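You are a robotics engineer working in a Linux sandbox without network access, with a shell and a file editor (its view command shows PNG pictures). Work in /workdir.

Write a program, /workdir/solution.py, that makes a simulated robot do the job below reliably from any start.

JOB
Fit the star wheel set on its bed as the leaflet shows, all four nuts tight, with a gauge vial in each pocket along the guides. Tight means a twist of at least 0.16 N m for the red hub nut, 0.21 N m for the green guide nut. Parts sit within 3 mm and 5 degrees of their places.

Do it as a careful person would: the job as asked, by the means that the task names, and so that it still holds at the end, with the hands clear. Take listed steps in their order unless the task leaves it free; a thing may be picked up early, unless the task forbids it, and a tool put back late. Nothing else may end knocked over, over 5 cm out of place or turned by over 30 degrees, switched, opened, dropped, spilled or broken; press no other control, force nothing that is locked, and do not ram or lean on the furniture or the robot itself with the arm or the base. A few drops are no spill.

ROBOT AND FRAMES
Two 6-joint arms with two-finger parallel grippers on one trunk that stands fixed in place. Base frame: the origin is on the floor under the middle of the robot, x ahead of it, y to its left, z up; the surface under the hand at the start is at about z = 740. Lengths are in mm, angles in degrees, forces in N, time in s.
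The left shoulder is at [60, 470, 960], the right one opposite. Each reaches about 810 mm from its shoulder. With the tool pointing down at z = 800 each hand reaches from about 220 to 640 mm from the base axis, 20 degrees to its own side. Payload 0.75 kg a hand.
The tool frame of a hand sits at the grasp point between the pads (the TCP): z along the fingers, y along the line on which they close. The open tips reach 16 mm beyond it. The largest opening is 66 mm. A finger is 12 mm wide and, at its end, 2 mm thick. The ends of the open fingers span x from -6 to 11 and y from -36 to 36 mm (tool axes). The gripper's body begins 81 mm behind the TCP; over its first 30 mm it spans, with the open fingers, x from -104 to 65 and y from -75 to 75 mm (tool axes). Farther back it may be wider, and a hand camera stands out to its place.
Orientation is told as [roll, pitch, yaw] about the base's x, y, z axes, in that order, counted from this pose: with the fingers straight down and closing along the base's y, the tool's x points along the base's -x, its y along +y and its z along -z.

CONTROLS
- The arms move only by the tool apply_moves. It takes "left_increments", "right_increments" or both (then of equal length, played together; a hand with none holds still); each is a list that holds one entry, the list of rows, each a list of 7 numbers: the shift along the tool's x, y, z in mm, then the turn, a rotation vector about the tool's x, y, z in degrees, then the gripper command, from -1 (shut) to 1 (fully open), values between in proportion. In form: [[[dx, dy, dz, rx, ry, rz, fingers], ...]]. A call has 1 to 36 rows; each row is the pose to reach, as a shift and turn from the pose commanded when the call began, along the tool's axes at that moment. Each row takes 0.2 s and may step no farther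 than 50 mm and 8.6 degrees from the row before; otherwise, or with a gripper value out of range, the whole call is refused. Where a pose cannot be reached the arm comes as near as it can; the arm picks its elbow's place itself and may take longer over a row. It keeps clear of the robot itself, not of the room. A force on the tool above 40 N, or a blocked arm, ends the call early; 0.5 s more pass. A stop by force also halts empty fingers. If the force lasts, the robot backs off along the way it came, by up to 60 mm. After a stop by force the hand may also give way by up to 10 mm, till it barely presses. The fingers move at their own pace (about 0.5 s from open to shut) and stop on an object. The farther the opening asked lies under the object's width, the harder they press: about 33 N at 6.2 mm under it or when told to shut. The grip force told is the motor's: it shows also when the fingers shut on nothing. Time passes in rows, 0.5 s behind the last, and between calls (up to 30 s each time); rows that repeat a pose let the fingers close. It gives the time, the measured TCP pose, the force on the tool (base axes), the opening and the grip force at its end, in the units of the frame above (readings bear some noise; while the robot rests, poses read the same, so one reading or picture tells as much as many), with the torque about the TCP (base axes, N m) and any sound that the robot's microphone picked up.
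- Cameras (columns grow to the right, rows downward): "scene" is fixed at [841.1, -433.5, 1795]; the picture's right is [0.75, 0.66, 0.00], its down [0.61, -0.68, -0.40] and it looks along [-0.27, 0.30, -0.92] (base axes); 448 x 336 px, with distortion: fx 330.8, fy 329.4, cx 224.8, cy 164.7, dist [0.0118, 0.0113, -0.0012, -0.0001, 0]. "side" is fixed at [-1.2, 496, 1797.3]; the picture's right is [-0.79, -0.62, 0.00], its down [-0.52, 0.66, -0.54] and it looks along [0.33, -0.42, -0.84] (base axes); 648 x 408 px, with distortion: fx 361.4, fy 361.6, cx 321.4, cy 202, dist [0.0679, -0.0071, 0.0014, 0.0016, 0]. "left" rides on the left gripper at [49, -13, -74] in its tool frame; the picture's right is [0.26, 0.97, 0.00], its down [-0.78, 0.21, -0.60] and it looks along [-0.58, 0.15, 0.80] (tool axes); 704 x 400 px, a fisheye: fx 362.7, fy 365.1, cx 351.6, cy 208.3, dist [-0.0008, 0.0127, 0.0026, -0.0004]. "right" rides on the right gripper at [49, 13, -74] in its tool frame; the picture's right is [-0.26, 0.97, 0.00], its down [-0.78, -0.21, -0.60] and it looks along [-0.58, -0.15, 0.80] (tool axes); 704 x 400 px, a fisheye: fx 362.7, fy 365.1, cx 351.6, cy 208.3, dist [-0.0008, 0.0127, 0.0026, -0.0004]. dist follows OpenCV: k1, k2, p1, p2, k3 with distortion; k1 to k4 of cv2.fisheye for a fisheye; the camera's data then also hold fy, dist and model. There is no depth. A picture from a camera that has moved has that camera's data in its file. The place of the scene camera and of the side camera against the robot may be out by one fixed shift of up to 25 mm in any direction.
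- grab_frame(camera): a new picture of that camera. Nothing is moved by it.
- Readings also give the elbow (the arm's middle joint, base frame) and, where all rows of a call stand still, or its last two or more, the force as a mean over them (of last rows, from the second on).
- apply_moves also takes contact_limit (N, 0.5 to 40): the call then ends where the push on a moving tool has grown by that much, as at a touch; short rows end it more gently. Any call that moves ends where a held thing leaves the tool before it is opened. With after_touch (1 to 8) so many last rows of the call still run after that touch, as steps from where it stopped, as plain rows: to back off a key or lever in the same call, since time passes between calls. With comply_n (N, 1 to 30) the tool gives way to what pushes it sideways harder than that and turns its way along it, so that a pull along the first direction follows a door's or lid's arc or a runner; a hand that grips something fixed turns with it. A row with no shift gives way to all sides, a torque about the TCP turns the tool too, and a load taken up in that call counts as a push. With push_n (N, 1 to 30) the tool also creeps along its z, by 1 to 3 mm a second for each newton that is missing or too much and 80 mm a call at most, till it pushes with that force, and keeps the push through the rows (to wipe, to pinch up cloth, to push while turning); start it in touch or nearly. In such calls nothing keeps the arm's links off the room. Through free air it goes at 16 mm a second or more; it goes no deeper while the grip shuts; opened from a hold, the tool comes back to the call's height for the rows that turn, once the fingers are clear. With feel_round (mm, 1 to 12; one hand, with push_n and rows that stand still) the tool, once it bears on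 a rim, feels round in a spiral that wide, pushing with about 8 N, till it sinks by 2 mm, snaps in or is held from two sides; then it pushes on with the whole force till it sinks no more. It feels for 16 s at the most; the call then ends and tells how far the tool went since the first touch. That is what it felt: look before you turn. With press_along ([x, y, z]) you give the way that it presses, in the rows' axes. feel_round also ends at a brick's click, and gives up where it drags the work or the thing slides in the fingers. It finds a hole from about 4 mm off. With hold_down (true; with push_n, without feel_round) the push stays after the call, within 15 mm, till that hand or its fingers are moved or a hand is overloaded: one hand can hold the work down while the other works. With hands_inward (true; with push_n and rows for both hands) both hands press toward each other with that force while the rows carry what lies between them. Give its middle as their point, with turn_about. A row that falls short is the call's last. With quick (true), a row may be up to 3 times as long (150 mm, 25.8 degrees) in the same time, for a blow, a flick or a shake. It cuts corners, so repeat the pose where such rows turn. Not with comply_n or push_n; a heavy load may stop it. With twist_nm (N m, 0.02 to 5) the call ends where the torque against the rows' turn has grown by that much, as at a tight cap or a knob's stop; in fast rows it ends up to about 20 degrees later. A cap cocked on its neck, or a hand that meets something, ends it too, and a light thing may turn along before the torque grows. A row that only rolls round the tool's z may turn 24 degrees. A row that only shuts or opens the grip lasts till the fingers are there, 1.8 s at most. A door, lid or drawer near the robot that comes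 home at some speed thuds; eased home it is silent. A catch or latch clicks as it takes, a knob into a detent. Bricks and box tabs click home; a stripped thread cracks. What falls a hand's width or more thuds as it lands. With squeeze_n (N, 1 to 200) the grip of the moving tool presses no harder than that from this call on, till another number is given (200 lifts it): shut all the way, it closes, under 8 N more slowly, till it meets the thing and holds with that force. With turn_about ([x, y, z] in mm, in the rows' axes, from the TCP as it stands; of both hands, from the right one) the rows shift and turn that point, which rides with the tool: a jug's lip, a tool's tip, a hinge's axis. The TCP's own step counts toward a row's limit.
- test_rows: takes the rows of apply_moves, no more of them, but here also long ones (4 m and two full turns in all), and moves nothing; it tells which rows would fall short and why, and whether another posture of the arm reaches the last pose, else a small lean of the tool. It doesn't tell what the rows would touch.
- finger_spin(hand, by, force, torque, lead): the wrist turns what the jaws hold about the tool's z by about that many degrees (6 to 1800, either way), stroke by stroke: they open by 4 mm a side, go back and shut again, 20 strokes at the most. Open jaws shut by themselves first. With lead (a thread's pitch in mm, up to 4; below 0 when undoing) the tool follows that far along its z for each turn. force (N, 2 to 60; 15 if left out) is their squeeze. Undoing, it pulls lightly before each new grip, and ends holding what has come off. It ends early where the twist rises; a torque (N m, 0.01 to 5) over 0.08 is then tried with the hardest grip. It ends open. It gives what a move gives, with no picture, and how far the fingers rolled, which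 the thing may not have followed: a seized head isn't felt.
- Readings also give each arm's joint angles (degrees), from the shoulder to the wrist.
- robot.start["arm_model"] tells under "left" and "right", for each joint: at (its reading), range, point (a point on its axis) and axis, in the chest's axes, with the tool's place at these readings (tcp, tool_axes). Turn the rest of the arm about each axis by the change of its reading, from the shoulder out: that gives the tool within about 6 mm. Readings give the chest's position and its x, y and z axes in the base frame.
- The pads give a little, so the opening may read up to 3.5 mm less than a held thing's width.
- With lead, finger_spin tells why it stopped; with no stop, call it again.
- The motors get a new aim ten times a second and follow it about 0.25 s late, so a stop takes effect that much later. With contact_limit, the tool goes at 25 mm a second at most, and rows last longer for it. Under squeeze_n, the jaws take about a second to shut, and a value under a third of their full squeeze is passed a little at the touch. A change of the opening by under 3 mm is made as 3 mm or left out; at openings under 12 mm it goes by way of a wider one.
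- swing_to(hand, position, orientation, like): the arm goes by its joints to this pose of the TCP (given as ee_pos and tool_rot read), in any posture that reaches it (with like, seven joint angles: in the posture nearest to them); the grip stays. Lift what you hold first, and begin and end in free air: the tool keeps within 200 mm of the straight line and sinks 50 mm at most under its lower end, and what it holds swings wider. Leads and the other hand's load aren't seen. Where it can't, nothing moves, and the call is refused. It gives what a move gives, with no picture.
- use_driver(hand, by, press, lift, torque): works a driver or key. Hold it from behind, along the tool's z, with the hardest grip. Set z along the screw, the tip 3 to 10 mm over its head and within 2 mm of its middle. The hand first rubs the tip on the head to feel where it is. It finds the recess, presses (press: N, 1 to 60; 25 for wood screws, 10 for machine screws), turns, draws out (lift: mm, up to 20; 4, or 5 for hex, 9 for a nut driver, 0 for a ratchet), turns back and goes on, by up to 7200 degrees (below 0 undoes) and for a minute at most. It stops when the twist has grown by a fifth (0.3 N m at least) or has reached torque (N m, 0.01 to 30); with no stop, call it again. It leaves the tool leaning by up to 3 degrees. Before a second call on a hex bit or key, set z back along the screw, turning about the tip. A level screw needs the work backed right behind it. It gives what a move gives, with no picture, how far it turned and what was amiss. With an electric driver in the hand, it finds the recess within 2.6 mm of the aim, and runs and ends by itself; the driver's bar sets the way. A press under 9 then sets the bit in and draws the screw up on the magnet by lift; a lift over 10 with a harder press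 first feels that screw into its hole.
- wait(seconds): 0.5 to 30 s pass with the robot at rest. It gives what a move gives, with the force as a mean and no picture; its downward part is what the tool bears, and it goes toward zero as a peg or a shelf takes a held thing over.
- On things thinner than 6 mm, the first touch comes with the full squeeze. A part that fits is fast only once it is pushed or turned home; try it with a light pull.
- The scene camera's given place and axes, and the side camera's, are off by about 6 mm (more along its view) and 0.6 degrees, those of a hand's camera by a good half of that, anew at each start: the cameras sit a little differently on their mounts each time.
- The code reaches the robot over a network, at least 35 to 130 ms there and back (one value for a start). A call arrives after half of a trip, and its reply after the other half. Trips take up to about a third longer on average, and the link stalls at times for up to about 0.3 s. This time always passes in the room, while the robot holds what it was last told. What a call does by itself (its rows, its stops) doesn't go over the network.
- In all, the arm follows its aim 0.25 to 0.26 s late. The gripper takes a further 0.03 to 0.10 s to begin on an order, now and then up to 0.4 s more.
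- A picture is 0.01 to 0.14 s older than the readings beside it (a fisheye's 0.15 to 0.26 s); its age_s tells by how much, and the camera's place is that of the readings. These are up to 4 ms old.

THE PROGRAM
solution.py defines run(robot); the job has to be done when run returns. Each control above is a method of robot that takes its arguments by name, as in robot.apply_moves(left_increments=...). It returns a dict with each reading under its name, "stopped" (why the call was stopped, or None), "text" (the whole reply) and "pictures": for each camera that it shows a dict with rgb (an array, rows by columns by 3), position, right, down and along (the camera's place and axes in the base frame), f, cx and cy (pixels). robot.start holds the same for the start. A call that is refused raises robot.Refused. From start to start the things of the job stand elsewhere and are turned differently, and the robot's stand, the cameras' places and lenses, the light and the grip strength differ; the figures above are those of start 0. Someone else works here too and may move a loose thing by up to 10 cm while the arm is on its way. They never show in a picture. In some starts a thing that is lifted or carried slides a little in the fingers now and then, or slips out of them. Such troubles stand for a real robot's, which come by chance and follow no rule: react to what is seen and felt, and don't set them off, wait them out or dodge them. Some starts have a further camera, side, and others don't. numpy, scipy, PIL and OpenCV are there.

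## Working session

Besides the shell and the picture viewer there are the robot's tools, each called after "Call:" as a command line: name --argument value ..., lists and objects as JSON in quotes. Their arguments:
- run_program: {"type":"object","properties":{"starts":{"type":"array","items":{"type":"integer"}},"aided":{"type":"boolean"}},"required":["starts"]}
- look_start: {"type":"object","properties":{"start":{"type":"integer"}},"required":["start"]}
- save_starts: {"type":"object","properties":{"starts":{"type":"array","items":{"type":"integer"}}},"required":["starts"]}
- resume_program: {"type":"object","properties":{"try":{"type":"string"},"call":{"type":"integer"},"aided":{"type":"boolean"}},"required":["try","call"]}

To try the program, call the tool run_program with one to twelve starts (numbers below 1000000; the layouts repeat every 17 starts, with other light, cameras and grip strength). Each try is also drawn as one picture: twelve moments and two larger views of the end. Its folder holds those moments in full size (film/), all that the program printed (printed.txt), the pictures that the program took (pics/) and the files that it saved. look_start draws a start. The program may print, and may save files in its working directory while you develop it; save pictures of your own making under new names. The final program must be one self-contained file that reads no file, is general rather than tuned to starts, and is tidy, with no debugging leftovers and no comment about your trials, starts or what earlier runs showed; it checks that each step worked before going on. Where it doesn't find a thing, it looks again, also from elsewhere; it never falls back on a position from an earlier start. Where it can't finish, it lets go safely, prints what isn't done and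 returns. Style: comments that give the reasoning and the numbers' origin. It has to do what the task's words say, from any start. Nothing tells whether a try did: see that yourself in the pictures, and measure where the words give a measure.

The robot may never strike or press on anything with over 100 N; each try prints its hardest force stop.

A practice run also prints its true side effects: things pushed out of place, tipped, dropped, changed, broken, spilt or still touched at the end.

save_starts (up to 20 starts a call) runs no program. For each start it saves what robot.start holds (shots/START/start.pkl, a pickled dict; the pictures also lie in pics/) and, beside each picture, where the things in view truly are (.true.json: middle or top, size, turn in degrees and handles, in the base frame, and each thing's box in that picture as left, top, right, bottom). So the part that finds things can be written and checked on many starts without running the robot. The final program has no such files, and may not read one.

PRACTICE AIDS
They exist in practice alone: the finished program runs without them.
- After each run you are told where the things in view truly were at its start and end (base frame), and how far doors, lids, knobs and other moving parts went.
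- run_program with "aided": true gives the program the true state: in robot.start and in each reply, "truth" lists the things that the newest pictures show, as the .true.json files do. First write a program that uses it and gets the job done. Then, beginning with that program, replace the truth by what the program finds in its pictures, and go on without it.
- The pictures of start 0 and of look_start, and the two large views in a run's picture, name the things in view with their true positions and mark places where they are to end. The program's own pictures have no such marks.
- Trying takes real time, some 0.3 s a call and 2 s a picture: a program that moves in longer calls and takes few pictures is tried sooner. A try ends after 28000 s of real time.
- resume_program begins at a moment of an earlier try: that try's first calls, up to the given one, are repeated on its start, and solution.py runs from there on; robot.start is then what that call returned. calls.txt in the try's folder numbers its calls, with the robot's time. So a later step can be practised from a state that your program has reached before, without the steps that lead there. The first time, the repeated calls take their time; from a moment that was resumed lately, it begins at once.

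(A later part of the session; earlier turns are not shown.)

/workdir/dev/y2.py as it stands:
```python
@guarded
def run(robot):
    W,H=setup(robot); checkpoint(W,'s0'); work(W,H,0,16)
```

```bash
cd /workdir && ls && wc -l src/* dev/h.py dev/x0.py dev/spy.py dev/y1.py dev/y2.py && cat src/00_head* src/10_geometry* src/20_shapes*
```

```text
dev
old
pics
runs
shots
solution.py
src
start0
tools
view
   13 src/00_head.py
  101 src/10_geometry.py
  109 src/20_shapes.py
  193 src/30_vision.py
   82 src/40_parts.py
   65 src/45_kinematics.py
   88 src/50_belief.py
  212 src/60_arm.py
   78 src/70_world.py
   77 src/75_room.py
  171 src/80_plans.py
   18 src/85_seats.py
  190 src/90_handling.py
   58 dev/h.py
   25 dev/x0.py
   75 dev/spy.py
   38 dev/y1.py
    3 dev/y2.py
 1596 total
"""Fits the star wheel set on its bed."""
import math
from collections import namedtuple
from functools import cached_property

import cv2
import numpy as np
from scipy.linalg import eigh
from scipy.ndimage import maximum_filter1d
from scipy.optimize import lsq_linear
from scipy.spatial.transform import Rotation


# ---------------------------------------------------------------------------------------------
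# Frames.  A pose is a 4 x 4 matrix, lengths are in mm and angles in degrees.
# ---------------------------------------------------------------------------------------------

X, Y, Z = np.eye(3)
TOOL_DOWN = np.diag([-1.0, 1.0, -1.0])  # the tool's axes at roll = pitch = yaw = 0


def turn(vector):
    return Rotation.from_rotvec(vector, degrees=True).as_matrix()


def turn_of(matrix):
    return Rotation.from_matrix(matrix).as_rotvec(degrees=True)


def about(axis, angle):
    """The turn about the x (0), y (1) or z (2) axis."""
    c, s = math.cos(math.radians(angle)), math.sin(math.radians(angle))
    i, j = (axis + 1) % 3, (axis + 2) % 3
    matrix = np.eye(3)
    matrix[i, i], matrix[i, j], matrix[j, i], matrix[j, j] = c, -s, s, c
    return matrix


def pose(place=(0, 0, 0), axes=None):
    frame = np.eye(4)
    frame[:3, 3] = place
    if axes is not None:
        frame[:3, :3] = axes
    return frame


def upright(x, y, z, yaw=0.0):
    return pose((x, y, z), about(2, yaw))


def inverse(frame):
    return pose(-frame[:3, :3].T @ frame[:3, 3], frame[:3, :3].T)


def moved(frame, points):
    return np.asarray(points, float) @ frame[:3, :3].T + frame[:3, 3]


def shifted(frames, by):
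    """Poses moved along the outer frame's axes."""
    frames = np.array(frames)
    frames[..., :3, 3] += by
    return frames


def between(first, last, share):
    way = gap(last, first) * share
    return pose(first[:3, 3] + way[:3], turn(way[3:]) @ first[:3, :3])


def nudge(six):
    """The pose of a shift (first three numbers) and a rotation vector (last three)."""
    return pose(six[:3], turn(six[3:]))


def gap(goal, now):
    """The shift and the turn, in the outer frame's axes, that lead from one pose to another."""
    return np.r_[goal[:3, 3] - now[:3, 3], turn_of(goal[:3, :3] @ now[:3, :3].T)]


def leverage(frame):
    """How small shifts and turns in a pose's own axes shift and turn the outer frame (6 x 6)."""
    axes, arm = frame[:3, :3], frame[:3, 3]
    return np.block([[axes, np.radians(np.cross(arm, axes.T)).T], [0 * axes, axes]])


def yaw_of(frame):
    return math.degrees(math.atan2(frame[1, 0] - frame[0, 1], frame[0, 0] + frame[1, 1]))


def tilt_of(frame):
    return math.degrees(math.acos(np.clip(frame[2, 2], -1, 1)))


def bearing(vector):
    return math.degrees(math.atan2(vector[1], vector[0]))


def heading(angle):
    return about(2, angle)[:, 0]


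def wrap(angle, period=360.0):
    return (angle + period / 2) % period - period / 2


def unit(vectors):
    return vectors / (np.linalg.norm(vectors, axis=-1, keepdims=True) + 1e-12)


def length(vector):
    return float(np.linalg.norm(vector))


# ---------------------------------------------------------------------------------------------
# Solids: their edges as a camera sees them, and what they hide.
# ---------------------------------------------------------------------------------------------

def arc(radius, start=0.0, end=360.0, middle=(0, 0), count=48):
    angles = np.radians(np.linspace(start, end, count, endpoint=abs(end - start) < 360))
    return np.c_[np.cos(angles), np.sin(angles)] * radius + middle


def box(x0, x1, y0, y1):
    return np.array([(x0, y0), (x1, y0), (x1, y1), (x0, y1)], float)


def level(outline, z):
    return np.c_[outline, np.full(len(outline), z)]


def wall(rings, spacing):
    """Samples of the edges of a wall through rising rings: point, step, both faces' normals."""
    rings = np.array(rings)
    ahead = np.roll(rings, -1, 1)
    faces = unit(np.cross(ahead[:-1] + ahead[1:] - rings[:-1] - rings[1:], rings[1:] + ahead[1:] - rings[:-1] - ahead[:-1]))
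    cap = np.tile(Z, (1, rings.shape[1], 1))
    capped = np.concatenate([-cap, faces, cap])
    around = np.concatenate([rings, ahead - rings, capped[:-1], capped[1:]], 2).reshape(-1, 12)
    upward = np.concatenate([rings[:-1], rings[1:] - rings[:-1], np.roll(faces, 1, 1), faces], 2).reshape(-1, 12)
    edges = np.vstack([around, upward])
    counts = np.ceil(np.linalg.norm(edges[:, 3:6], axis=1) / spacing).astype(int)
    samples = np.repeat(edges, counts, 0)
    samples[:, 3:6] /= np.repeat(counts, counts)[:, None]
    samples[:, :3] += samples[:, 3:6] * (np.concatenate([np.arange(n) for n in counts]) + 0.5)[:, None]
    return samples


class Solid:
    """An anticlockwise outline, scaled along z by a profile of (scale, z), with upright holes."""

    CELL = 0.25  # of the raster that tells how far a point lies from the outline
    RIM = 40  # that raster's border, in cells

    def __init__(self, outline, profile, holes=(), at=(0, 0), spacing=1.0):
        self.at = np.array([*at, 0.0])
        self.scales, self.heights = np.array(profile, float).T
        self.size = self.scales.max()
        walls = [wall([level(outline * scale, z) for scale, z in profile], spacing)]
        walls += [wall([level(hole[::-1], z) for z in self.heights[[0, -1]]], spacing) for hole in holes]
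        self.edges = np.vstack(walls)
        self.edges[:, :3] += self.at
        self.low = np.r_[outline.min(0) * self.size, self.heights[0]]
        self.high = np.r_[outline.max(0) * self.size, self.heights[-1]]
        self.corner = self.low[:2] - self.RIM * self.CELL
        cells = ((self.high[:2] - self.low[:2]) / self.CELL).astype(int) + 2 * self.RIM
        mask = np.zeros(cells[::-1], np.uint8)
        for k, line in enumerate([outline * self.size, *holes]):
            cv2.fillPoly(mask, [np.round((line - self.corner) / self.CELL * 16).astype(np.int32)], int(k == 0), shift=4)
        self.field = self.CELL * (cv2.distanceTransform(1 - mask, cv2.DIST_L2, 5) - cv2.distanceTransform(mask, cv2.DIST_L2, 5))

    def distance(self, points):
        """About how far points lie outside the solid (below 0: inside)."""
        points = points - self.at
        scale = np.interp(points[..., 2], self.heights, self.scales) / self.size
        cell = (points[..., :2] / scale[..., None] - self.corner) / self.CELL
        kept = np.clip(cell, 0, np.array(self.field.shape[::-1]) - 1)
        index = (kept + 0.5).astype(int)
        aside = scale * (self.field[index[..., 1], index[..., 0]] + self.CELL * np.linalg.norm(cell - kept, axis=-1))
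        above = np.maximum(self.heights[0] - points[..., 2], points[..., 2] - self.heights[-1])
        return np.where((aside > 0) & (above > 0), np.hypot(aside, above), np.maximum(aside, above))

    def hides(self, eye, points):
        """Whether the solid lies between the eye and each point."""
        way = eye - points
        safe = np.where(np.abs(way) < 1e-9, 1e-9, way)
        ends = np.stack([(self.low + self.at - points) / safe, (self.high + self.at - points) / safe])
        enter, leave = np.maximum(ends.min(0).max(1), 0), np.minimum(ends.max(0).min(1), 1)
        hidden = enter < leave
        if hidden.any():
            steps = np.linspace(enter[hidden], leave[hidden], 20, axis=1)[..., None]
            hidden[hidden] = (self.distance(points[hidden, None] + way[hidden, None] * steps) < -0.5).any(1)
        return hidden


def lathe(profile, bore=None, at=(0, 0)):
    """A turned solid from (radius, z) pairs."""
    return Solid(arc(1.0), profile, [arc(bore, count=32)] if bore else [], at)


class Shape:
    """A rigid thing made of solids, its origin in the middle of its underside."""

    SHARP = math.cos(math.radians(50))  # flatter creases show too faintly to be relied on

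    def __init__(self, *solids):
        self.solids = solids
        self.edges = np.vstack([solid.edges for solid in solids])
        self.sharp = (self.edges[:, 6:9] * self.edges[:, 9:12]).sum(1) < self.SHARP

    def contours(self, eye):
        """Points and steps of the outlines and creases that face the eye."""
        sight = eye - self.edges[:, :3]
        first, second = (self.edges[:, 6:9] * sight).sum(1) > 0, (self.edges[:, 9:12] * sight).sum(1) > 0
        return self.edges[(first != second) | (self.sharp & first), :6]

    def hides(self, eye, points):
        return np.any([solid.hides(eye, points) for solid in self.solids], 0)

    def distance(self, points):
        return np.min([solid.distance(points) for solid in self.solids], 0)
```

```bash
cd /workdir && cat src/30_vision* src/40_parts*
```

```text
# ---------------------------------------------------------------------------------------------
# Pictures, and fitting known shapes to their edges.
# ---------------------------------------------------------------------------------------------

class View:
    """One picture with its lens.  Points are given in the camera's own frame."""

    BINS = 8  # of the edges' directions

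    def __init__(self, picture):
        self.picture, self.rgb = picture, picture["rgb"]
        self.focal = np.array([picture["f"], picture.get("fy", picture["f"])])
        self.centre = np.array([picture["cx"], picture["cy"]])
        self.dist = np.array(picture.get("dist", np.zeros(5)), float)
        self.fisheye = picture.get("model") == "fisheye"
        self.told = pose(picture["position"], Rotation.from_matrix(np.array([picture[k] for k in ("right", "down", "along")]).T).as_matrix())
        self.size = np.array(self.rgb.shape[1::-1])
        self.blind = np.zeros(self.rgb.shape[:2], bool)  # where the hand's own fingers are
        self.smooth = cv2.GaussianBlur(self.rgb.astype(np.float32), (0, 0), 0.8)

    def pixels(self, points):
        k = self.dist
        if self.fisheye:
            off = np.hypot(points[..., 0], points[..., 1]) + 1e-9
            angle = np.arctan2(off, points[..., 2])
            bent = angle * np.polyval([k[3], k[2], k[1], k[0], 1], np.minimum(angle, 1.4) ** 2)
            return self.centre + self.focal * points[..., :2] * (bent / off)[..., None]
        x, y = (points[..., i] / np.maximum(points[..., 2], 1e-6) for i in (0, 1))
        r2 = x * x + y * y
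        gain = np.polyval([k[4], k[1], k[0], 1], np.minimum(r2, 3))
        return self.centre + self.focal * np.stack([x * gain + 2 * k[2] * x * y + k[3] * (r2 + 2 * x * x),
                                                    y * gain + 2 * k[3] * x * y + k[2] * (r2 + 2 * y * y)], -1)

    def rays(self, pixels):
        pixels = np.array(pixels, float).reshape(-1, 1, 2)
        lens = np.array([[self.focal[0], 0, self.centre[0]], [0, self.focal[1], self.centre[1]], [0, 0, 1]])
        flat = (cv2.fisheye if self.fisheye else cv2).undistortPoints(pixels, lens, self.dist)[:, 0]
        return unit(np.c_[flat, np.ones(len(flat))])

    def open_at(self, pixels, margin=3):
        """Whether pixels lie in the picture and clear of the fingers."""
        inside = ((pixels >= margin) & (pixels < self.size - 1 - margin)).all(-1)
        return inside & ~self.at(self.blind, pixels)

    def at(self, image, pixels):
        index = np.clip(np.round(pixels), 0, self.size - 1).astype(int)
        return image[index[..., 1], index[..., 0]]

    @cached_property
    def whole(self):
        """The same picture with nothing left out."""
        return View(self.picture)

    @cached_property
    def slopes(self):
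        return [cv2.Sobel(self.smooth, cv2.CV_32F, dx, 1 - dx, scale=1 / 8) for dx in (1, 0)]

    @cached_property
    def grain(self):
        """The slope that noise alone gives: most of a picture is plain table and wall."""
        return max(0.35, float(np.median(np.sqrt((self.slopes[0] ** 2 + self.slopes[1] ** 2).mean(2))[~self.blind])))

    @cached_property
    def edge_maps(self):
        """For each direction, how near an edge of that direction is, less the clutter around."""
        gx, gy = self.slopes
        xx, yy, xy = (cv2.GaussianBlur(m.mean(2), (0, 0), 0.7) for m in (gx * gx, gy * gy, gx * gy))
        angle, strength = 0.5 * np.arctan2(2 * xy, xx - yy), np.sqrt(np.hypot(xx - yy, 2 * xy))
        v, u = np.indices(angle.shape, np.float32)
        ridge = (strength > 2 * self.grain) & ~self.blind
        for side in (-1, 1):
            ridge &= strength >= cv2.remap(strength, u + side * np.cos(angle), v + side * np.sin(angle), cv2.INTER_LINEAR)
        maps = []
        for k in range(self.BINS):
            chosen = ridge & (np.abs(wrap(angle - k * np.pi / self.BINS, np.pi)) < np.pi / self.BINS)
            near = np.exp(-cv2.distanceTransform((~chosen).astype(np.uint8), cv2.DIST_L2, 3) ** 2 / (2 * 2.5 ** 2))
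            maps.append(near - cv2.blur(near, (25, 25)))
        return np.array(maps)

    def edges_across(self, pixels, normals, reach):
        """Offsets and weights of the edges met along each normal within reach pixels."""
        offsets = np.arange(-reach - 1, reach + 1.1, 0.5)
        spots = (pixels[:, None] + normals[:, None] * offsets[:, None]).astype(np.float32)
        tangents = (normals[:, ::-1] * (-1, 1)).astype(np.float32)[:, None]
        gx, gy = (sum(cv2.remap(slope, spots + side * tangents, None, cv2.INTER_CUBIC, borderMode=cv2.BORDER_REPLICATE)
                      for side in (-1.5, 0, 1.5)) / 3 for slope in self.slopes)
        nx, ny = normals[:, 0, None, None], normals[:, 1, None, None]
        across, along = np.sqrt(((gx * nx + gy * ny) ** 2).mean(2)), np.sqrt(((gy * nx - gx * ny) ** 2).mean(2))
        before, here, after = across[:, :-2], across[:, 1:-1], across[:, 2:]
        peak = (here > before) & (here >= after) & (along[:, 1:-1] < 0.6 * here) & self.open_at(spots[:, 1:-1], 2)
        place = offsets[1:-1] + 0.25 * (before - after) / np.minimum(before - 2 * here + after, -1e-6) * peak
        # Faint edges count nearly as much as strong ones once they stand out of the grain, but
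        # the halo of a strong edge right beside them does not.
        weight = peak * here ** 2 / (here ** 2 + (2.5 * self.grain) ** 2) * np.sqrt(here / (maximum_filter1d(here, 13, axis=1) + 1e-6))
        best = np.argsort(-weight, 1)[:, :6]
        return np.take_along_axis(place, best, 1), np.take_along_axis(weight, best, 1)


Fit = namedtuple("Fit", "pose state information score support")


def sighted(view, shape, frame, blockers=(), most=700):
    """The visible contour of a shape with this pose in the camera: points and steps, in its axes."""
    found = shape.contours(inverse(frame)[:3, 3])
    points = moved(frame, found[:, :3])
    found = found[view.open_at(view.pixels(points)) & (points[:, 2] > 10)]
    if len(found):
        # One sample in two pixels of contour is all the picture holds.
        ends = [view.pixels(moved(frame, found[:, :3] + k * found[:, 3:])) for k in (0, 1)]
        run = np.cumsum(np.linalg.norm(ends[1] - ends[0], axis=1))
        found = found[np.unique((run / max(2.0, run[-1] / (1.5 * most))).astype(int), return_index=True)[1]]
    for blocker, place in [(shape, frame), *blockers]:
        found = found[~blocker.hides(inverse(place)[:3, 3], moved(inverse(place) @ frame, found[:, :3]))]
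    return found[:, :3], found[:, 3:]


def fit(view, shape, guess, root, blockers=()):
    """Fits a shape to the picture's edges; None where too little of it is in view.

    guess is its pose in the camera, and may be off by nudge(root @ state) for a state of six
    standard normal numbers.  The result holds the pose, that state with its information matrix,
    a score, and for each sample of the contour how well it lies on an edge (0 to 1).
    """
    def placed(state):
        return guess @ nudge(root @ state)

    def linear(state, points, steps):
        pixels = view.pixels(moved(placed(state), points))
        normals = unit(view.pixels(moved(placed(state), points + 0.1 * steps)) - pixels)[:, ::-1] * (-1, 1)
        flow = np.stack([view.pixels(moved(placed(state + 0.01 * e), points)) - pixels for e in np.eye(6)], -1) / 0.01
        return pixels, normals, flow

    def refine(state, contour, widths):
        pixels, normals, flow = linear(state, *contour)
        slope = (flow * normals[..., None]).sum(1)
        offsets, weights = view.edges_across(pixels, normals, math.ceil(2.2 * widths[0]))
        step = np.zeros(6)
        for width in widths:
            for _ in range(4):
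                # Each sample is drawn to the edges near it; 0.15 stands for "no edge here".
                pull = weights * np.exp(-0.5 * ((offsets - (slope @ step)[:, None]) / width) ** 2)
                trust = pull.sum(1) / (pull.sum(1) + 0.15)
                target = (pull * offsets).sum(1) / (pull.sum(1) + 1e-9)
                # Neighbouring samples err alike, so each counts for a fifth.
                weighted = slope.T * (0.2 * trust / width ** 2)
                information = weighted @ slope + np.eye(6)
                step = np.linalg.solve(information, weighted @ target - state)
        support = (weights * np.exp(-0.5 * (offsets - (slope @ step)[:, None]) ** 2)).max(1)
        state = state + step
        return Fit(placed(state), state, information, 0.2 * support.sum() - 0.15 * state @ state, support)

    def best_of(starts, contour):
        return max((refine(refine(state, contour, (4.0, 3.0)).state, contour, (2.5, 1.8, 1.2)) for state in starts), key=lambda f: f.score)

    def voted(state, contour):
        """The states near this one that shift the whole contour onto the most edges."""
        pixels, normals, flow = linear(state, *contour)
        search = int(min(90, 3 * np.linalg.norm(flow.mean(0), 2)))
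        if search <= 5:
            return [state]
        grid = np.arange(-search, search + 1, 2)
        shifts = np.stack(np.meshgrid(grid, grid), -1)
        bins = np.round(np.arctan2(normals[:, 1], normals[:, 0]) / np.pi * view.BINS).astype(int) % view.BINS
        spots = np.clip(np.round(pixels).astype(int) + shifts[:, :, None], 0, view.size - 1)
        votes = view.edge_maps[bins, spots[..., 1], spots[..., 0]].sum(-1)
        peaks = np.argwhere(votes == cv2.dilate(votes, np.ones((3, 3))))
        peaks = peaks[np.argsort(-votes[tuple(peaks.T)])[:3 + search // 30]]
        flow = flow.reshape(-1, 6)
        solve = np.linalg.solve(flow.T @ flow / len(pixels) + 4 * np.eye(6), flow.T / len(pixels))
        return [state] + [state + solve @ np.tile(shifts[tuple(peak)], len(pixels)) for peak in peaks]

    contour = sighted(view, shape, guess, blockers, 300)
    if len(contour[0]) < 15:
        return None
    # Edges draw a contour in from about 4 pixels.  Where the doubt turns or swells it by more,
    # the search begins on both sides as well.
    _, normals, flow = linear(np.zeros(6), *contour)
    _, sizes, ways = np.linalg.svd(((flow - flow.mean(0)) * normals[..., None]).sum(1) / len(flow) ** 0.5, full_matrices=False)
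    seeds = [np.zeros(6)] + [side * way for size, way in zip(sizes[:2], ways) if size > 2.5 for side in (-1.3, 1.3)]
    found = best_of([start for seed in seeds for start in voted(seed, contour)], contour)
    # A stretch that has found no edge may lie beside it, if the rest of the contour lets it move:
    # a guide's arcs fit as well when its holes are missed.
    _, normals, flow = linear(found.state, *contour)
    adrift = (flow * normals[..., None]).sum(1)[found.support < 0.3]
    way = eigh(adrift.T @ adrift, found.information)[1][:, -1]
    pixels = np.abs(adrift @ way).max(initial=0)
    found = best_of([found.state] + [found.state + way * by / pixels for by in (-18, -9, 9, 18) if abs(by) < 10 * pixels], contour)
    for widths in ((2.0, 1.4, 1.0), (1.0, 0.8)):
        contour = sighted(view, shape, found.pose, blockers)
        if len(contour[0]) < 15:
            return None
        found = refine(found.state, contour, widths)
    return found


# ---------------------------------------------------------------------------------------------
# The set and the hand.  All sizes are measured on them in pictures of the hand cameras.
# ---------------------------------------------------------------------------------------------

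TABLE = 740.0
PLATE = 12.0  # the bed's thickness
# The bed's frame lies on the plate under the shaft, x toward the middle post.
POSTS = [88 * heading(angle) for angle in (0, 90, -90)]
POST_TOP, SHAFT_TOP = 60.0, 72.0
BED = Shape(Solid(box(-80.2, 114.6, -120, 120), [(1, 0.6 - PLATE), (1, -0.6)]),
            Solid(box(-1, 1, -1, 1), [(7, 0), (7, 47.6), (4.3, 55)]),
            lathe([(3.5, 55), (3.5, SHAFT_TOP)]),
            *(lathe(profile, at=post[:2]) for post in POSTS
              for profile in ([(10, 0), (10, 12)], [(4, 12), (4, 42.3)], [(3.5, 42.3), (3.5, POST_TOP)])))


def wheel_shape():
    """A disc of radius 64 with eight pockets of radius 16 on radius 58, a boss and a square hole."""
    lip = math.degrees(math.acos((64 ** 2 + 58 ** 2 - 16 ** 2) / (2 * 64 * 58)))
    mouth = math.degrees(math.acos((16 ** 2 + 58 ** 2 - 64 ** 2) / (2 * 16 * 58)))
    outline = []
    for angle in np.arange(22.5, 360, 45):
        outline += [arc(64, angle - 45 + lip, angle - lip, count=4)[:-1],
                    arc(16, angle + 180 + mouth, angle + 180 - mouth, 58 * heading(angle)[:2], 15)[:-1]]
    square = [box(-7.4, 7.4, -7.4, 7.4)]
    return Shape(Solid(np.vstack(outline), [(1, 0), (1, 10)], square), Solid(arc(22), [(1, 10), (1, 22)], square))


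def nut_shape(radius, lobes):
    """A knob with six lobes, the first along x, on a round foot."""
    outline = arc(1, count=72) * (1 + lobes * np.cos(np.arange(72) * np.pi / 6))[:, None]
    return Shape(lathe([(11, 0), (11, 9)]), Solid(outline, [(radius, 9), (radius, 22.6), (radius - 1.6, 26)]),
                 lathe([(7, 26), (7, 26.2)]))


WHEEL = wheel_shape()
GUIDE = Shape(Solid(np.vstack([arc(100, -99, 99, count=60), arc(74, 99, -99, count=60)]), [(1, 0), (1, 10)],
                    [arc(4.5, middle=post[:2], count=24) for post in POSTS]))
COLLAR = Shape(lathe([(21, 0), (21, 12)], bore=10.7))
SPACER = Shape(lathe([(10, 0), (10, 12)], bore=4.5))
RED_NUT, GREEN_NUT = nut_shape(20.2, 0.06), nut_shape(13.7, 0.07)
VIAL = Shape(lathe([(14, 0), (15, 1.5), (15, 42), (13.6, 48.7), (8.4, 52.7), (8.4, 58.5)]), lathe([(9.8, 58.5), (9.8, 62)]))

# Cuts through a finger from its root to its tip: z, then x from and to, then y from and to,
# counted outward from half the opening.
FINGER = np.array([(-81, -29, 14, 9, 24), (-67, -29, 26.5, 7.8, 22.7), (-60, -27, 30, 7.1, 22.6), (-53, -25, 29.5, 6.5, 22.4),
                   (-46, -22.6, 25, 5.8, 22.4), (-38, -19.9, 19.8, 5.1, 22.4), (15.3, -1.7, 8.3, 0.25, 2)])


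def finger_rings(opening, side):
    return np.array([level(box(x0, x1, *sorted(side * (opening / 2 + np.array([y0, y1])))), z) for z, x0, x1, y0, y1 in FINGER])


class Fingers:
    """The fingers as a shape: the outlines of their wedges, and what they hide."""

    def __init__(self, opening):
        edges = np.vstack([wall(finger_rings(opening, side)[-2:], 0.5) for side in (-1, 1)])
        self.opening, self.edges, self.sharp = opening, edges[edges[:, 2] > -30], False

    contours = Shape.contours

    def hides(self, eye, points):
        x, y, z = np.linspace(points, eye, 80).T
        x0, x1, y0, y1 = (np.interp(z, FINGER[:, 0], column) for column in FINGER.T[1:])
        aside = np.abs(y) - self.opening / 2
        # A held part sinks into the pads by up to a millimetre.
        return ((z < FINGER[-1, 0]) & (x > x0 + 0.3) & (x < x1 - 0.3) & (aside > y0 + 1) & (aside < y1 - 0.3)).any(1)


def finger_mask(view, tool, opening):
    """The pixels that the fingers cover, the tool's pose being given in the camera."""
    mask = np.zeros(view.blind.shape, np.uint8)
    for side in (-1, 1):
        rings = finger_rings(opening, side)
        rings = np.concatenate([rings[:-2], np.linspace(rings[-2], rings[-1], 8)])
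        for pair in zip(rings, rings[1:]):
            rim = np.linspace(pair, np.roll(pair, 1, 1), 5).reshape(-1, 3)
            cv2.fillConvexPoly(mask, cv2.convexHull(np.round(view.pixels(moved(tool, rim))).astype(np.int32)), 1)
    return cv2.dilate(mask, cv2.getStructuringElement(cv2.MORPH_ELLIPSE, (7, 7))) > 0
```

```bash
cd /workdir && cat src/45_kinematics* src/50_belief* src/60_arm*
```

```text
# ---------------------------------------------------------------------------------------------
# An arm's links, from robot.start["arm_model"].  Its six angles are those of the waist, the
# shoulder, the elbow, the forearm's roll, the wrist's bend and the wrist's roll.
# ---------------------------------------------------------------------------------------------

UPPER_ARM = np.array([59.55, 0.0, 300.0])
FOREARM, HAND = 300.0, 199.74
LOWEST, HIGHEST = np.array([-175, -104, 2, -175, -105, -175.0]), np.array([175, 70, 178, 175, 126, 175.0])


def links(angles):
    """The joints' points and axes, and the tool's pose, all from the shoulder."""
    waist = about(2, angles[0])
    elbow = waist @ about(1, angles[1]) @ UPPER_ARM
    forearm = waist @ about(1, angles[1] + angles[2] - 90)
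    wrist = elbow + FOREARM * forearm[:, 0]
    rolled = forearm @ about(0, angles[3])
    hand = rolled @ about(1, angles[4]) @ about(0, angles[5])
    return (np.array([0 * Z, 0 * Z, elbow, wrist, wrist, wrist]),
            np.array([Z, waist[:, 1], waist[:, 1], forearm[:, 0], rolled[:, 1], hand[:, 0]]),
            pose(wrist + HAND * hand[:, 0], hand @ about(1, 90)))


def rates(angles, point):
    """How a point on the tool shifts and turns for a degree of each joint (6 x 6)."""
    points, axes, _ = links(angles)
    return np.c_[np.radians(np.cross(axes, point - points)), axes].T


def angles_for(tools, roll=0.0):
    """The angles that put the tool at each pose, elbow up; not numbers where it is too far.

    Of the wrist's two ways there, it is the one whose forearm is rolled nearer to roll.
    """
    wrist = tools[..., :3, 3] - HAND * tools[..., :3, 2]
    span, upper = np.linalg.norm(wrist, axis=-1), length(UPPER_ARM)
    span = np.where((span > 150) & (span < upper + FOREARM), span, np.nan)
    crank = math.atan2(UPPER_ARM[0], UPPER_ARM[2])
    lift = np.arccos((span ** 2 + upper ** 2 - FOREARM ** 2) / (2 * upper * span)) + np.arcsin(wrist[..., 2] / span)
    bend = np.arccos((span ** 2 - upper ** 2 - FOREARM ** 2) / (2 * upper * FOREARM))
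    waist, dip = np.arctan2(wrist[..., 1], wrist[..., 0]), bend - lift
    ahead = np.stack([np.cos(waist) * np.cos(dip), np.sin(waist) * np.cos(dip), -np.sin(dip)], -1)
    aside = np.stack([-np.sin(waist), np.cos(waist), 0 * waist], -1)
    rest = np.stack([ahead, aside, np.cross(ahead, aside)], -2) @ tools[..., :3, :3] @ about(1, -90)
    side = np.where(rest[..., 1, 0] * np.sin(np.radians(roll)) >= rest[..., 2, 0] * np.cos(np.radians(roll)), 1, -1)
    return np.degrees(np.stack([waist, np.pi / 2 - crank - lift, bend + crank,
                                np.arctan2(side * rest[..., 1, 0], -side * rest[..., 2, 0]),
                                side * np.arccos(np.clip(rest[..., 0, 0], -1, 1)),
                                np.arctan2(side * rest[..., 0, 1], side * rest[..., 0, 2])], -1))


def tool_axes(azimuth, lean):
    """The fingers point along azimuth, lean away from straight down, and close level."""
    return about(2, azimuth) @ about(1, -lean) @ TOOL_DOWN


def azimuth_of(tool):
    return wrap(bearing(tool[:3, 1]) - 90)


def tool_for(point, target, azimuth, lean):
    """The pose that puts a point of the tool on a target."""
    return pose(target, tool_axes(azimuth, lean)) @ pose(np.negative(point))


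# ---------------------------------------------------------------------------------------------
# What is believed: a tree of frames (arms, cameras, bed, parts) under one Kalman filter.  The
# joints read some degrees off, so every sighting corrects the arm as well as the thing seen.
# ---------------------------------------------------------------------------------------------

class Belief:
    # No sighting is better than the shapes are known: mm, then degrees.
    FLOOR = np.array([0.1, 0.1, 0.1, 0.05, 0.05, 0.05])

    def __init__(self):
        self.frames = []
        self.cover = np.zeros((0, 0))  # the covariance of all frames' errors, six numbers each

    def enrol(self, frame):
        self.frames.append(frame)
        self.cover = np.pad(self.cover, (0, 6))
        return slice(len(self.cover) - 6, len(self.cover))

    def slopes(self, camera, thing):
        """How each error of the belief shows in the thing's pose as the camera sees it."""
        slopes, place = np.zeros((6, len(self.cover))), thing.pose()
        for frame, sign in ((thing, 1), (camera, -1)):
            while frame:
                slopes[:, frame.slot] += sign * frame.effect(place)
                frame = frame.parent
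        return slopes

    def root(self, slopes):
        return np.linalg.cholesky(slopes @ self.cover @ slopes.T + np.diag(self.FLOOR ** 2))

    def adopt(self, slopes, found):
        """Takes in a fit that was made with these slopes' root."""
        gain = np.linalg.solve(self.root(slopes), slopes @ self.cover).T
        self.cover = self.cover - gain @ (np.eye(6) - np.linalg.inv(found.information)) @ gain.T
        change = gain @ found.state
        for frame in self.frames:
            frame.correct(change[frame.slot])


class Frame:
    """A pose on a parent frame (None: the room), unsure by sigma along and about its own axes."""

    def __init__(self, belief, parent, local, sigma):
        self.belief, self.slot = belief, belief.enrol(self)
        self.parent, self.local = parent, local
        self.doubt(sigma, kept=0)

    def pose(self):
        return self.parent.pose() @ self.local if self.parent else self.local

    def put(self, parent, place, sigma):
        """Hangs the frame on another parent; place is its pose in the room."""
        self.parent, self.local = parent, inverse(parent.pose()) @ place if parent else place
        self.doubt(sigma, kept=0)

    def doubt(self, sigma, kept=1.0, pivot=np.eye(4)):
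        """Keeps this share of the frame's error so far, and adds one about a pose on the frame."""
        cover, root = self.belief.cover, leverage(pivot) * sigma
        cover[self.slot] *= kept
        cover[:, self.slot] *= kept
        cover[self.slot, self.slot] += root @ root.T

    def effect(self, place):
        """How this frame's error shifts and turns a pose that rides on it, in that pose's axes."""
        return leverage(inverse(place) @ self.pose())

    def correct(self, error):
        self.local = self.local @ nudge(error)


class Joints(Frame):
    """An arm's links.  Their error is the six amounts by which the joints read too little."""

    def __init__(self, belief, base, sigma):
        self.read, self.offsets = np.zeros(6), np.zeros(6)
        super().__init__(belief, base, None, sigma)

    def pose(self, read=None):
        return self.parent.pose() @ links((self.read if read is None else read) + self.offsets)[2]

    def effect(self, place):
        place = inverse(self.parent.pose()) @ place
        return np.kron(np.eye(2), place[:3, :3].T) @ rates(self.read + self.offsets, place[:3, 3])

    def correct(self, error):
        self.offsets = self.offsets + error


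# ---------------------------------------------------------------------------------------------
# Moving an arm.  Goals are joint readings, so that each joint's friction can be allowed for.
# ---------------------------------------------------------------------------------------------

OPEN = 66.0


class Trouble(Exception):
    """A step has not come off."""


class Arm:
    # Command less reading at which each joint comes to rest after turning up or down: friction,
    # and in the shoulder and the elbow the arm's weight.
    LAG_UP = np.array([0.14, -0.45, 0.1, 0.15, 0.1, 0.2])
    LAG_DOWN = np.array([-0.13, -2.85, -0.7, -0.18, -0.37, -0.2])
    # Between these lags no joint stirs; small corrections start from them so as not to overshoot.
    STILL_UP = np.array([0.09, -0.6, -0.15, 0.05, -0.05, 0.05])
    STILL_DOWN = np.array([-0.09, -2.5, -0.45, -0.05, -0.2, -0.05])
    SLACK = np.array([0.01, 0.06, 0.04, 0.1, 0.05, 0.1])  # smaller turns aren't tried
    # What the offsets don't explain; it changes over about 20 degrees of joint travel.
    WANDER = np.array([0.6, 0.6, 0.6, 0.2, 0.2, 0.2])

    def __init__(self, robot, belief, side):
        self.robot, self.side = robot, side
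        self.sign = 1 if side == "left" else -1
        self.signs = np.array([-1, 1, 1, -1, 1, -1]) if side == "left" else np.ones(6)
        self.shoulder = pose((60, 470 * self.sign, 960))
        self.base = Frame(belief, None, self.shoulder, (4, 4, 2, 0.4, 0.4, 0.2))
        self.joints = Joints(belief, self.base, (1.1, 0.5, 0.6, 3.2, 2, 3.5))
        self.tool = Frame(belief, self.joints, pose(), self.WANDER)
        self.take(robot.start)
        mount = inverse(self.shoulder @ links(self.read)[2]) @ View(robot.start["pictures"][side]).told
        self.camera = Frame(belief, self.tool, mount, (3.5, 3.5, 5, 0.35, 0.35, 0.35))
        self.command, self.grip = self.read, OPEN
        self.in_step = False  # whether self.command is what the robot counts rows from
        self.held = None

    @property
    def read(self):
        return self.joints.read

    def take(self, reply):
        """Notes a reply's readings."""
        reading = {key[len(self.side) + 1:]: value for key, value in reply.items() if key.startswith(self.side + "_")}
        self.opening, self.force, self.torque = reading["width"], np.array(reading["wrist_force"]), np.array(reading["torque"])
        # The angles are told to a tenth of a degree, a millimetre at the hand; the pose is finer.
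        angles = np.delete(reading["joint angles"], 2) * self.signs
        tool = links(angles)[2]
        told = inverse(self.shoulder) @ pose(reading["ee_pos"], Rotation.from_euler("xyz", reading["tool_rot"], degrees=True).as_matrix() @ TOOL_DOWN)
        angles = angles + np.linalg.lstsq(np.vstack([rates(angles, tool[:3, 3]), np.eye(6)]), np.r_[gap(told, tool), np.zeros(6)], rcond=None)[0]
        kept = math.exp(-np.abs(angles - self.read).max() / 20)
        self.tool.local = nudge(kept * gap(self.tool.local, pose()))
        self.tool.doubt(self.WANDER * math.sqrt(1 - kept ** 2), kept)
        self.joints.read = angles

    def tool_at(self, read):
        return self.joints.pose(read) @ self.tool.local

    def azimuth_to(self, point):
        return bearing(point - self.shoulder[:3, 3])

    def reading_for(self, tools, roll=0.0):
        """The joint readings at which the tool truly has these poses."""
        return angles_for(inverse(self.base.pose()) @ tools @ inverse(self.tool.local), roll) - self.joints.offsets

    def solve(self, goal, seed, point=(0, 0, 0), sideways=0.2, upward=1.0, lean=1.0, swivel=1.0, shoulder=20.0):
        """The readings near seed that bring the tool nearest to a pose.

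        The numbers tell which misses count alike: a point of the tool lying sideways or upward of
        its goal, the tool's lean, its other turns, and the shoulder's turn from the seed.
        """
        weights = np.kron(np.eye(2), about(2, -azimuth_of(goal))) / np.array([[sideways, sideways, upward, swivel, lean, swivel]]).T
        stay = 1 / np.array([20, shoulder, 20, 20, 20, 20])
        base = self.base.pose()
        goal, read = goal @ pose(point), seed.copy()
        for _ in range(12):
            now = self.tool_at(read) @ pose(point)
            slopes = np.kron(np.eye(2), base[:3, :3]) @ rates(read + self.joints.offsets, moved(inverse(base), now[:3, 3]))
            limits = np.clip(LOWEST - read, -10, -1e-6), np.clip(HIGHEST - self.LAG_UP - read, 0, 10)
            step = lsq_linear(np.vstack([weights @ slopes, np.diag(stay)]),
                              np.r_[weights @ gap(goal, now), (seed - read) * stay], limits, method="bvls").x
            read = read + step
            if np.abs(step).max() < 0.01:
                break
        return read

    def path(self, *goals, step=12.0):
        """Readings along straight lines through these poses, or as near to them as the arm gets."""
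        path = [self.read]
        for first, last in zip((self.tool.pose(), *goals), goals):
            way = gap(last, first)
            count = 1 + int(max(length(way[:3]) / step, length(way[3:]) / 5))
            for k in range(count):
                path.append(self.solve(between(first, last, (k + 1) / count), path[-1]))
        return path[1:]

    def commands(self, path, fine=False):
        """The commands that take the joints along a path of readings."""
        at, command = self.read, self.command
        up, down = self.LAG_UP, self.LAG_DOWN
        if fine:  # a joint that has stuck at some lag needs that lag again, and more
            lag = np.clip(command - at, down - 0.5, up + 0.5)
            up, down = np.maximum(self.STILL_UP, lag), np.minimum(self.STILL_DOWN, lag)
        commands = []
        for goal in path:
            moving = np.abs(goal - at) > self.SLACK
            command = np.clip(np.where(moving, goal + np.where(goal > at, up, down), command), LOWEST + 0.05, HIGHEST - 0.05)
            at = np.where(moving, goal, at)
            commands.append(command)
        return commands

    def _note(self, reply):
        self.take(reply)
        self.in_step = not reply["stopped"] and "out of reach" not in reply["text"]
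        if reply["stopped"]:
            raise Trouble(f"the {self.side} arm was stopped: {reply['stopped']}")

    def _swing(self, command):
        tool = self.shoulder @ links(command)[2]
        rot = Rotation.from_matrix(tool[:3, :3] @ TOOL_DOWN).as_euler("xyz", degrees=True)
        try:
            reply = self.robot.swing_to(hand=self.side, position=tool[:3, 3].tolist(), orientation=rot.tolist(),
                                        like=np.insert(command * self.signs, 2, 0).tolist())
        except self.robot.Refused as refusal:
            raise Trouble(f"the {self.side} arm cannot go there: {refusal}") from refusal
        self.command = command
        self._note(reply)

    def swing(self, goal):
        """Goes to these readings by the joints."""
        self._swing(self.commands([goal])[0])

    def carry(self, *goals):
        """Goes to these readings by the joints, in short rows: a swing may not flip a laden wrist."""
        self.resume()
        corners = [self.read]
        for goal in goals:
            if goal[4] * corners[-1][4] < 0:
                # Through the straight wrist, the robot keeps to the path only if the bend alone changes.
                middle = (corners[-1] + goal) / 2
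                corners += [np.r_[middle[:4], side * 12 * np.sign(goal[4]), middle[5]] for side in (-1, 1)]
            corners.append(goal)
        path = []
        for first, last in zip(corners, corners[1:]):
            count = 1 + int(np.abs((last - first) / (2.5, 3, 4, 12, 8.2, 12)).max())
            path += list(np.linspace(first, last, count + 1)[1:])
        self.play(self.commands(path))
        if np.abs(self.read - goals[-1]).max() > 25:
            self.in_step = False
            raise Trouble(f"the {self.side} arm has taken another posture")

    def at_ease(self):
        """The command at which no joint is near to stirring."""
        return np.clip(self.read + (self.LAG_UP + self.LAG_DOWN) / 2, LOWEST + 0.05, HIGHEST - 0.05)

    def resume(self):
        """After a stop the robot counts rows from a pose of its own; this gives it a known one."""
        if not self.in_step:
            self._swing(self.at_ease())

    def play(self, commands, grips=None, **limits):
        """Runs through joint commands, one row each unless that would be too long a step."""
        self.resume()
        queue = list(zip(commands, grips or [self.grip] * len(commands)))
        while queue:
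            back, rows, row = inverse(links(self.command)[2]), [], np.zeros(6)
            while queue and len(rows) < 36:
                command, self.grip = queue[0]
                # A row may step 50 mm and 8.6 degrees.
                for count in range(1, 100):
                    partway = self.command + (command - self.command) / count
                    step = gap(back @ links(partway)[2], pose()) - row
                    if length(step[:3]) < 40 and length(step[3:]) < 8.4 and np.abs(partway - self.command).max() < 18:
                        break
                if count == 1:
                    queue.pop(0)
                self.command, row = partway, row + step
                rows.append([*row.tolist(), float(np.clip(2 * self.grip / OPEN - 1, -1, 1))])
            self._note(self.robot.apply_moves(**{self.side + "_increments": [rows]}, **limits))
            if queue:
                self.resume()

    def glide(self, *goals, step=12.0, fine=False):
        """Goes along straight lines through these poses."""
        self.resume()
        self.play(self.commands(self.path(*goals, step=step), fine))

    def trim(self, goal, point, within=0.4, tries=5):
        """Brings a point of the tool over its goal, sparing the shoulder, which moves in jerks."""
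        for _ in range(tries):
            miss = moved(goal, point) - moved(self.tool.pose(), point)
            if length(miss[:2]) < within and abs(miss[2]) < 1.5:
                return
            self.resume()
            self.play(self.commands([self.solve(goal, self.read, point, sideways=0.1, lean=0.7, swivel=0.3, shoulder=0.15)], fine=True))

    def set_grip(self, opening, **limits):
        self.resume()
        self.play([self.command] * 2, [opening] * 2, **limits)

    def rest(self, seconds=0.5):
        self.take(self.robot.wait(seconds=seconds))

    def look(self):
        """A picture, taken once the arm has settled, since it is older than the readings."""
        self.rest()
        view = View(self.robot.grab_frame(camera=self.side)["pictures"][self.side])
        view.blind = finger_mask(view, inverse(self.camera.local), self.opening)
        return view
```

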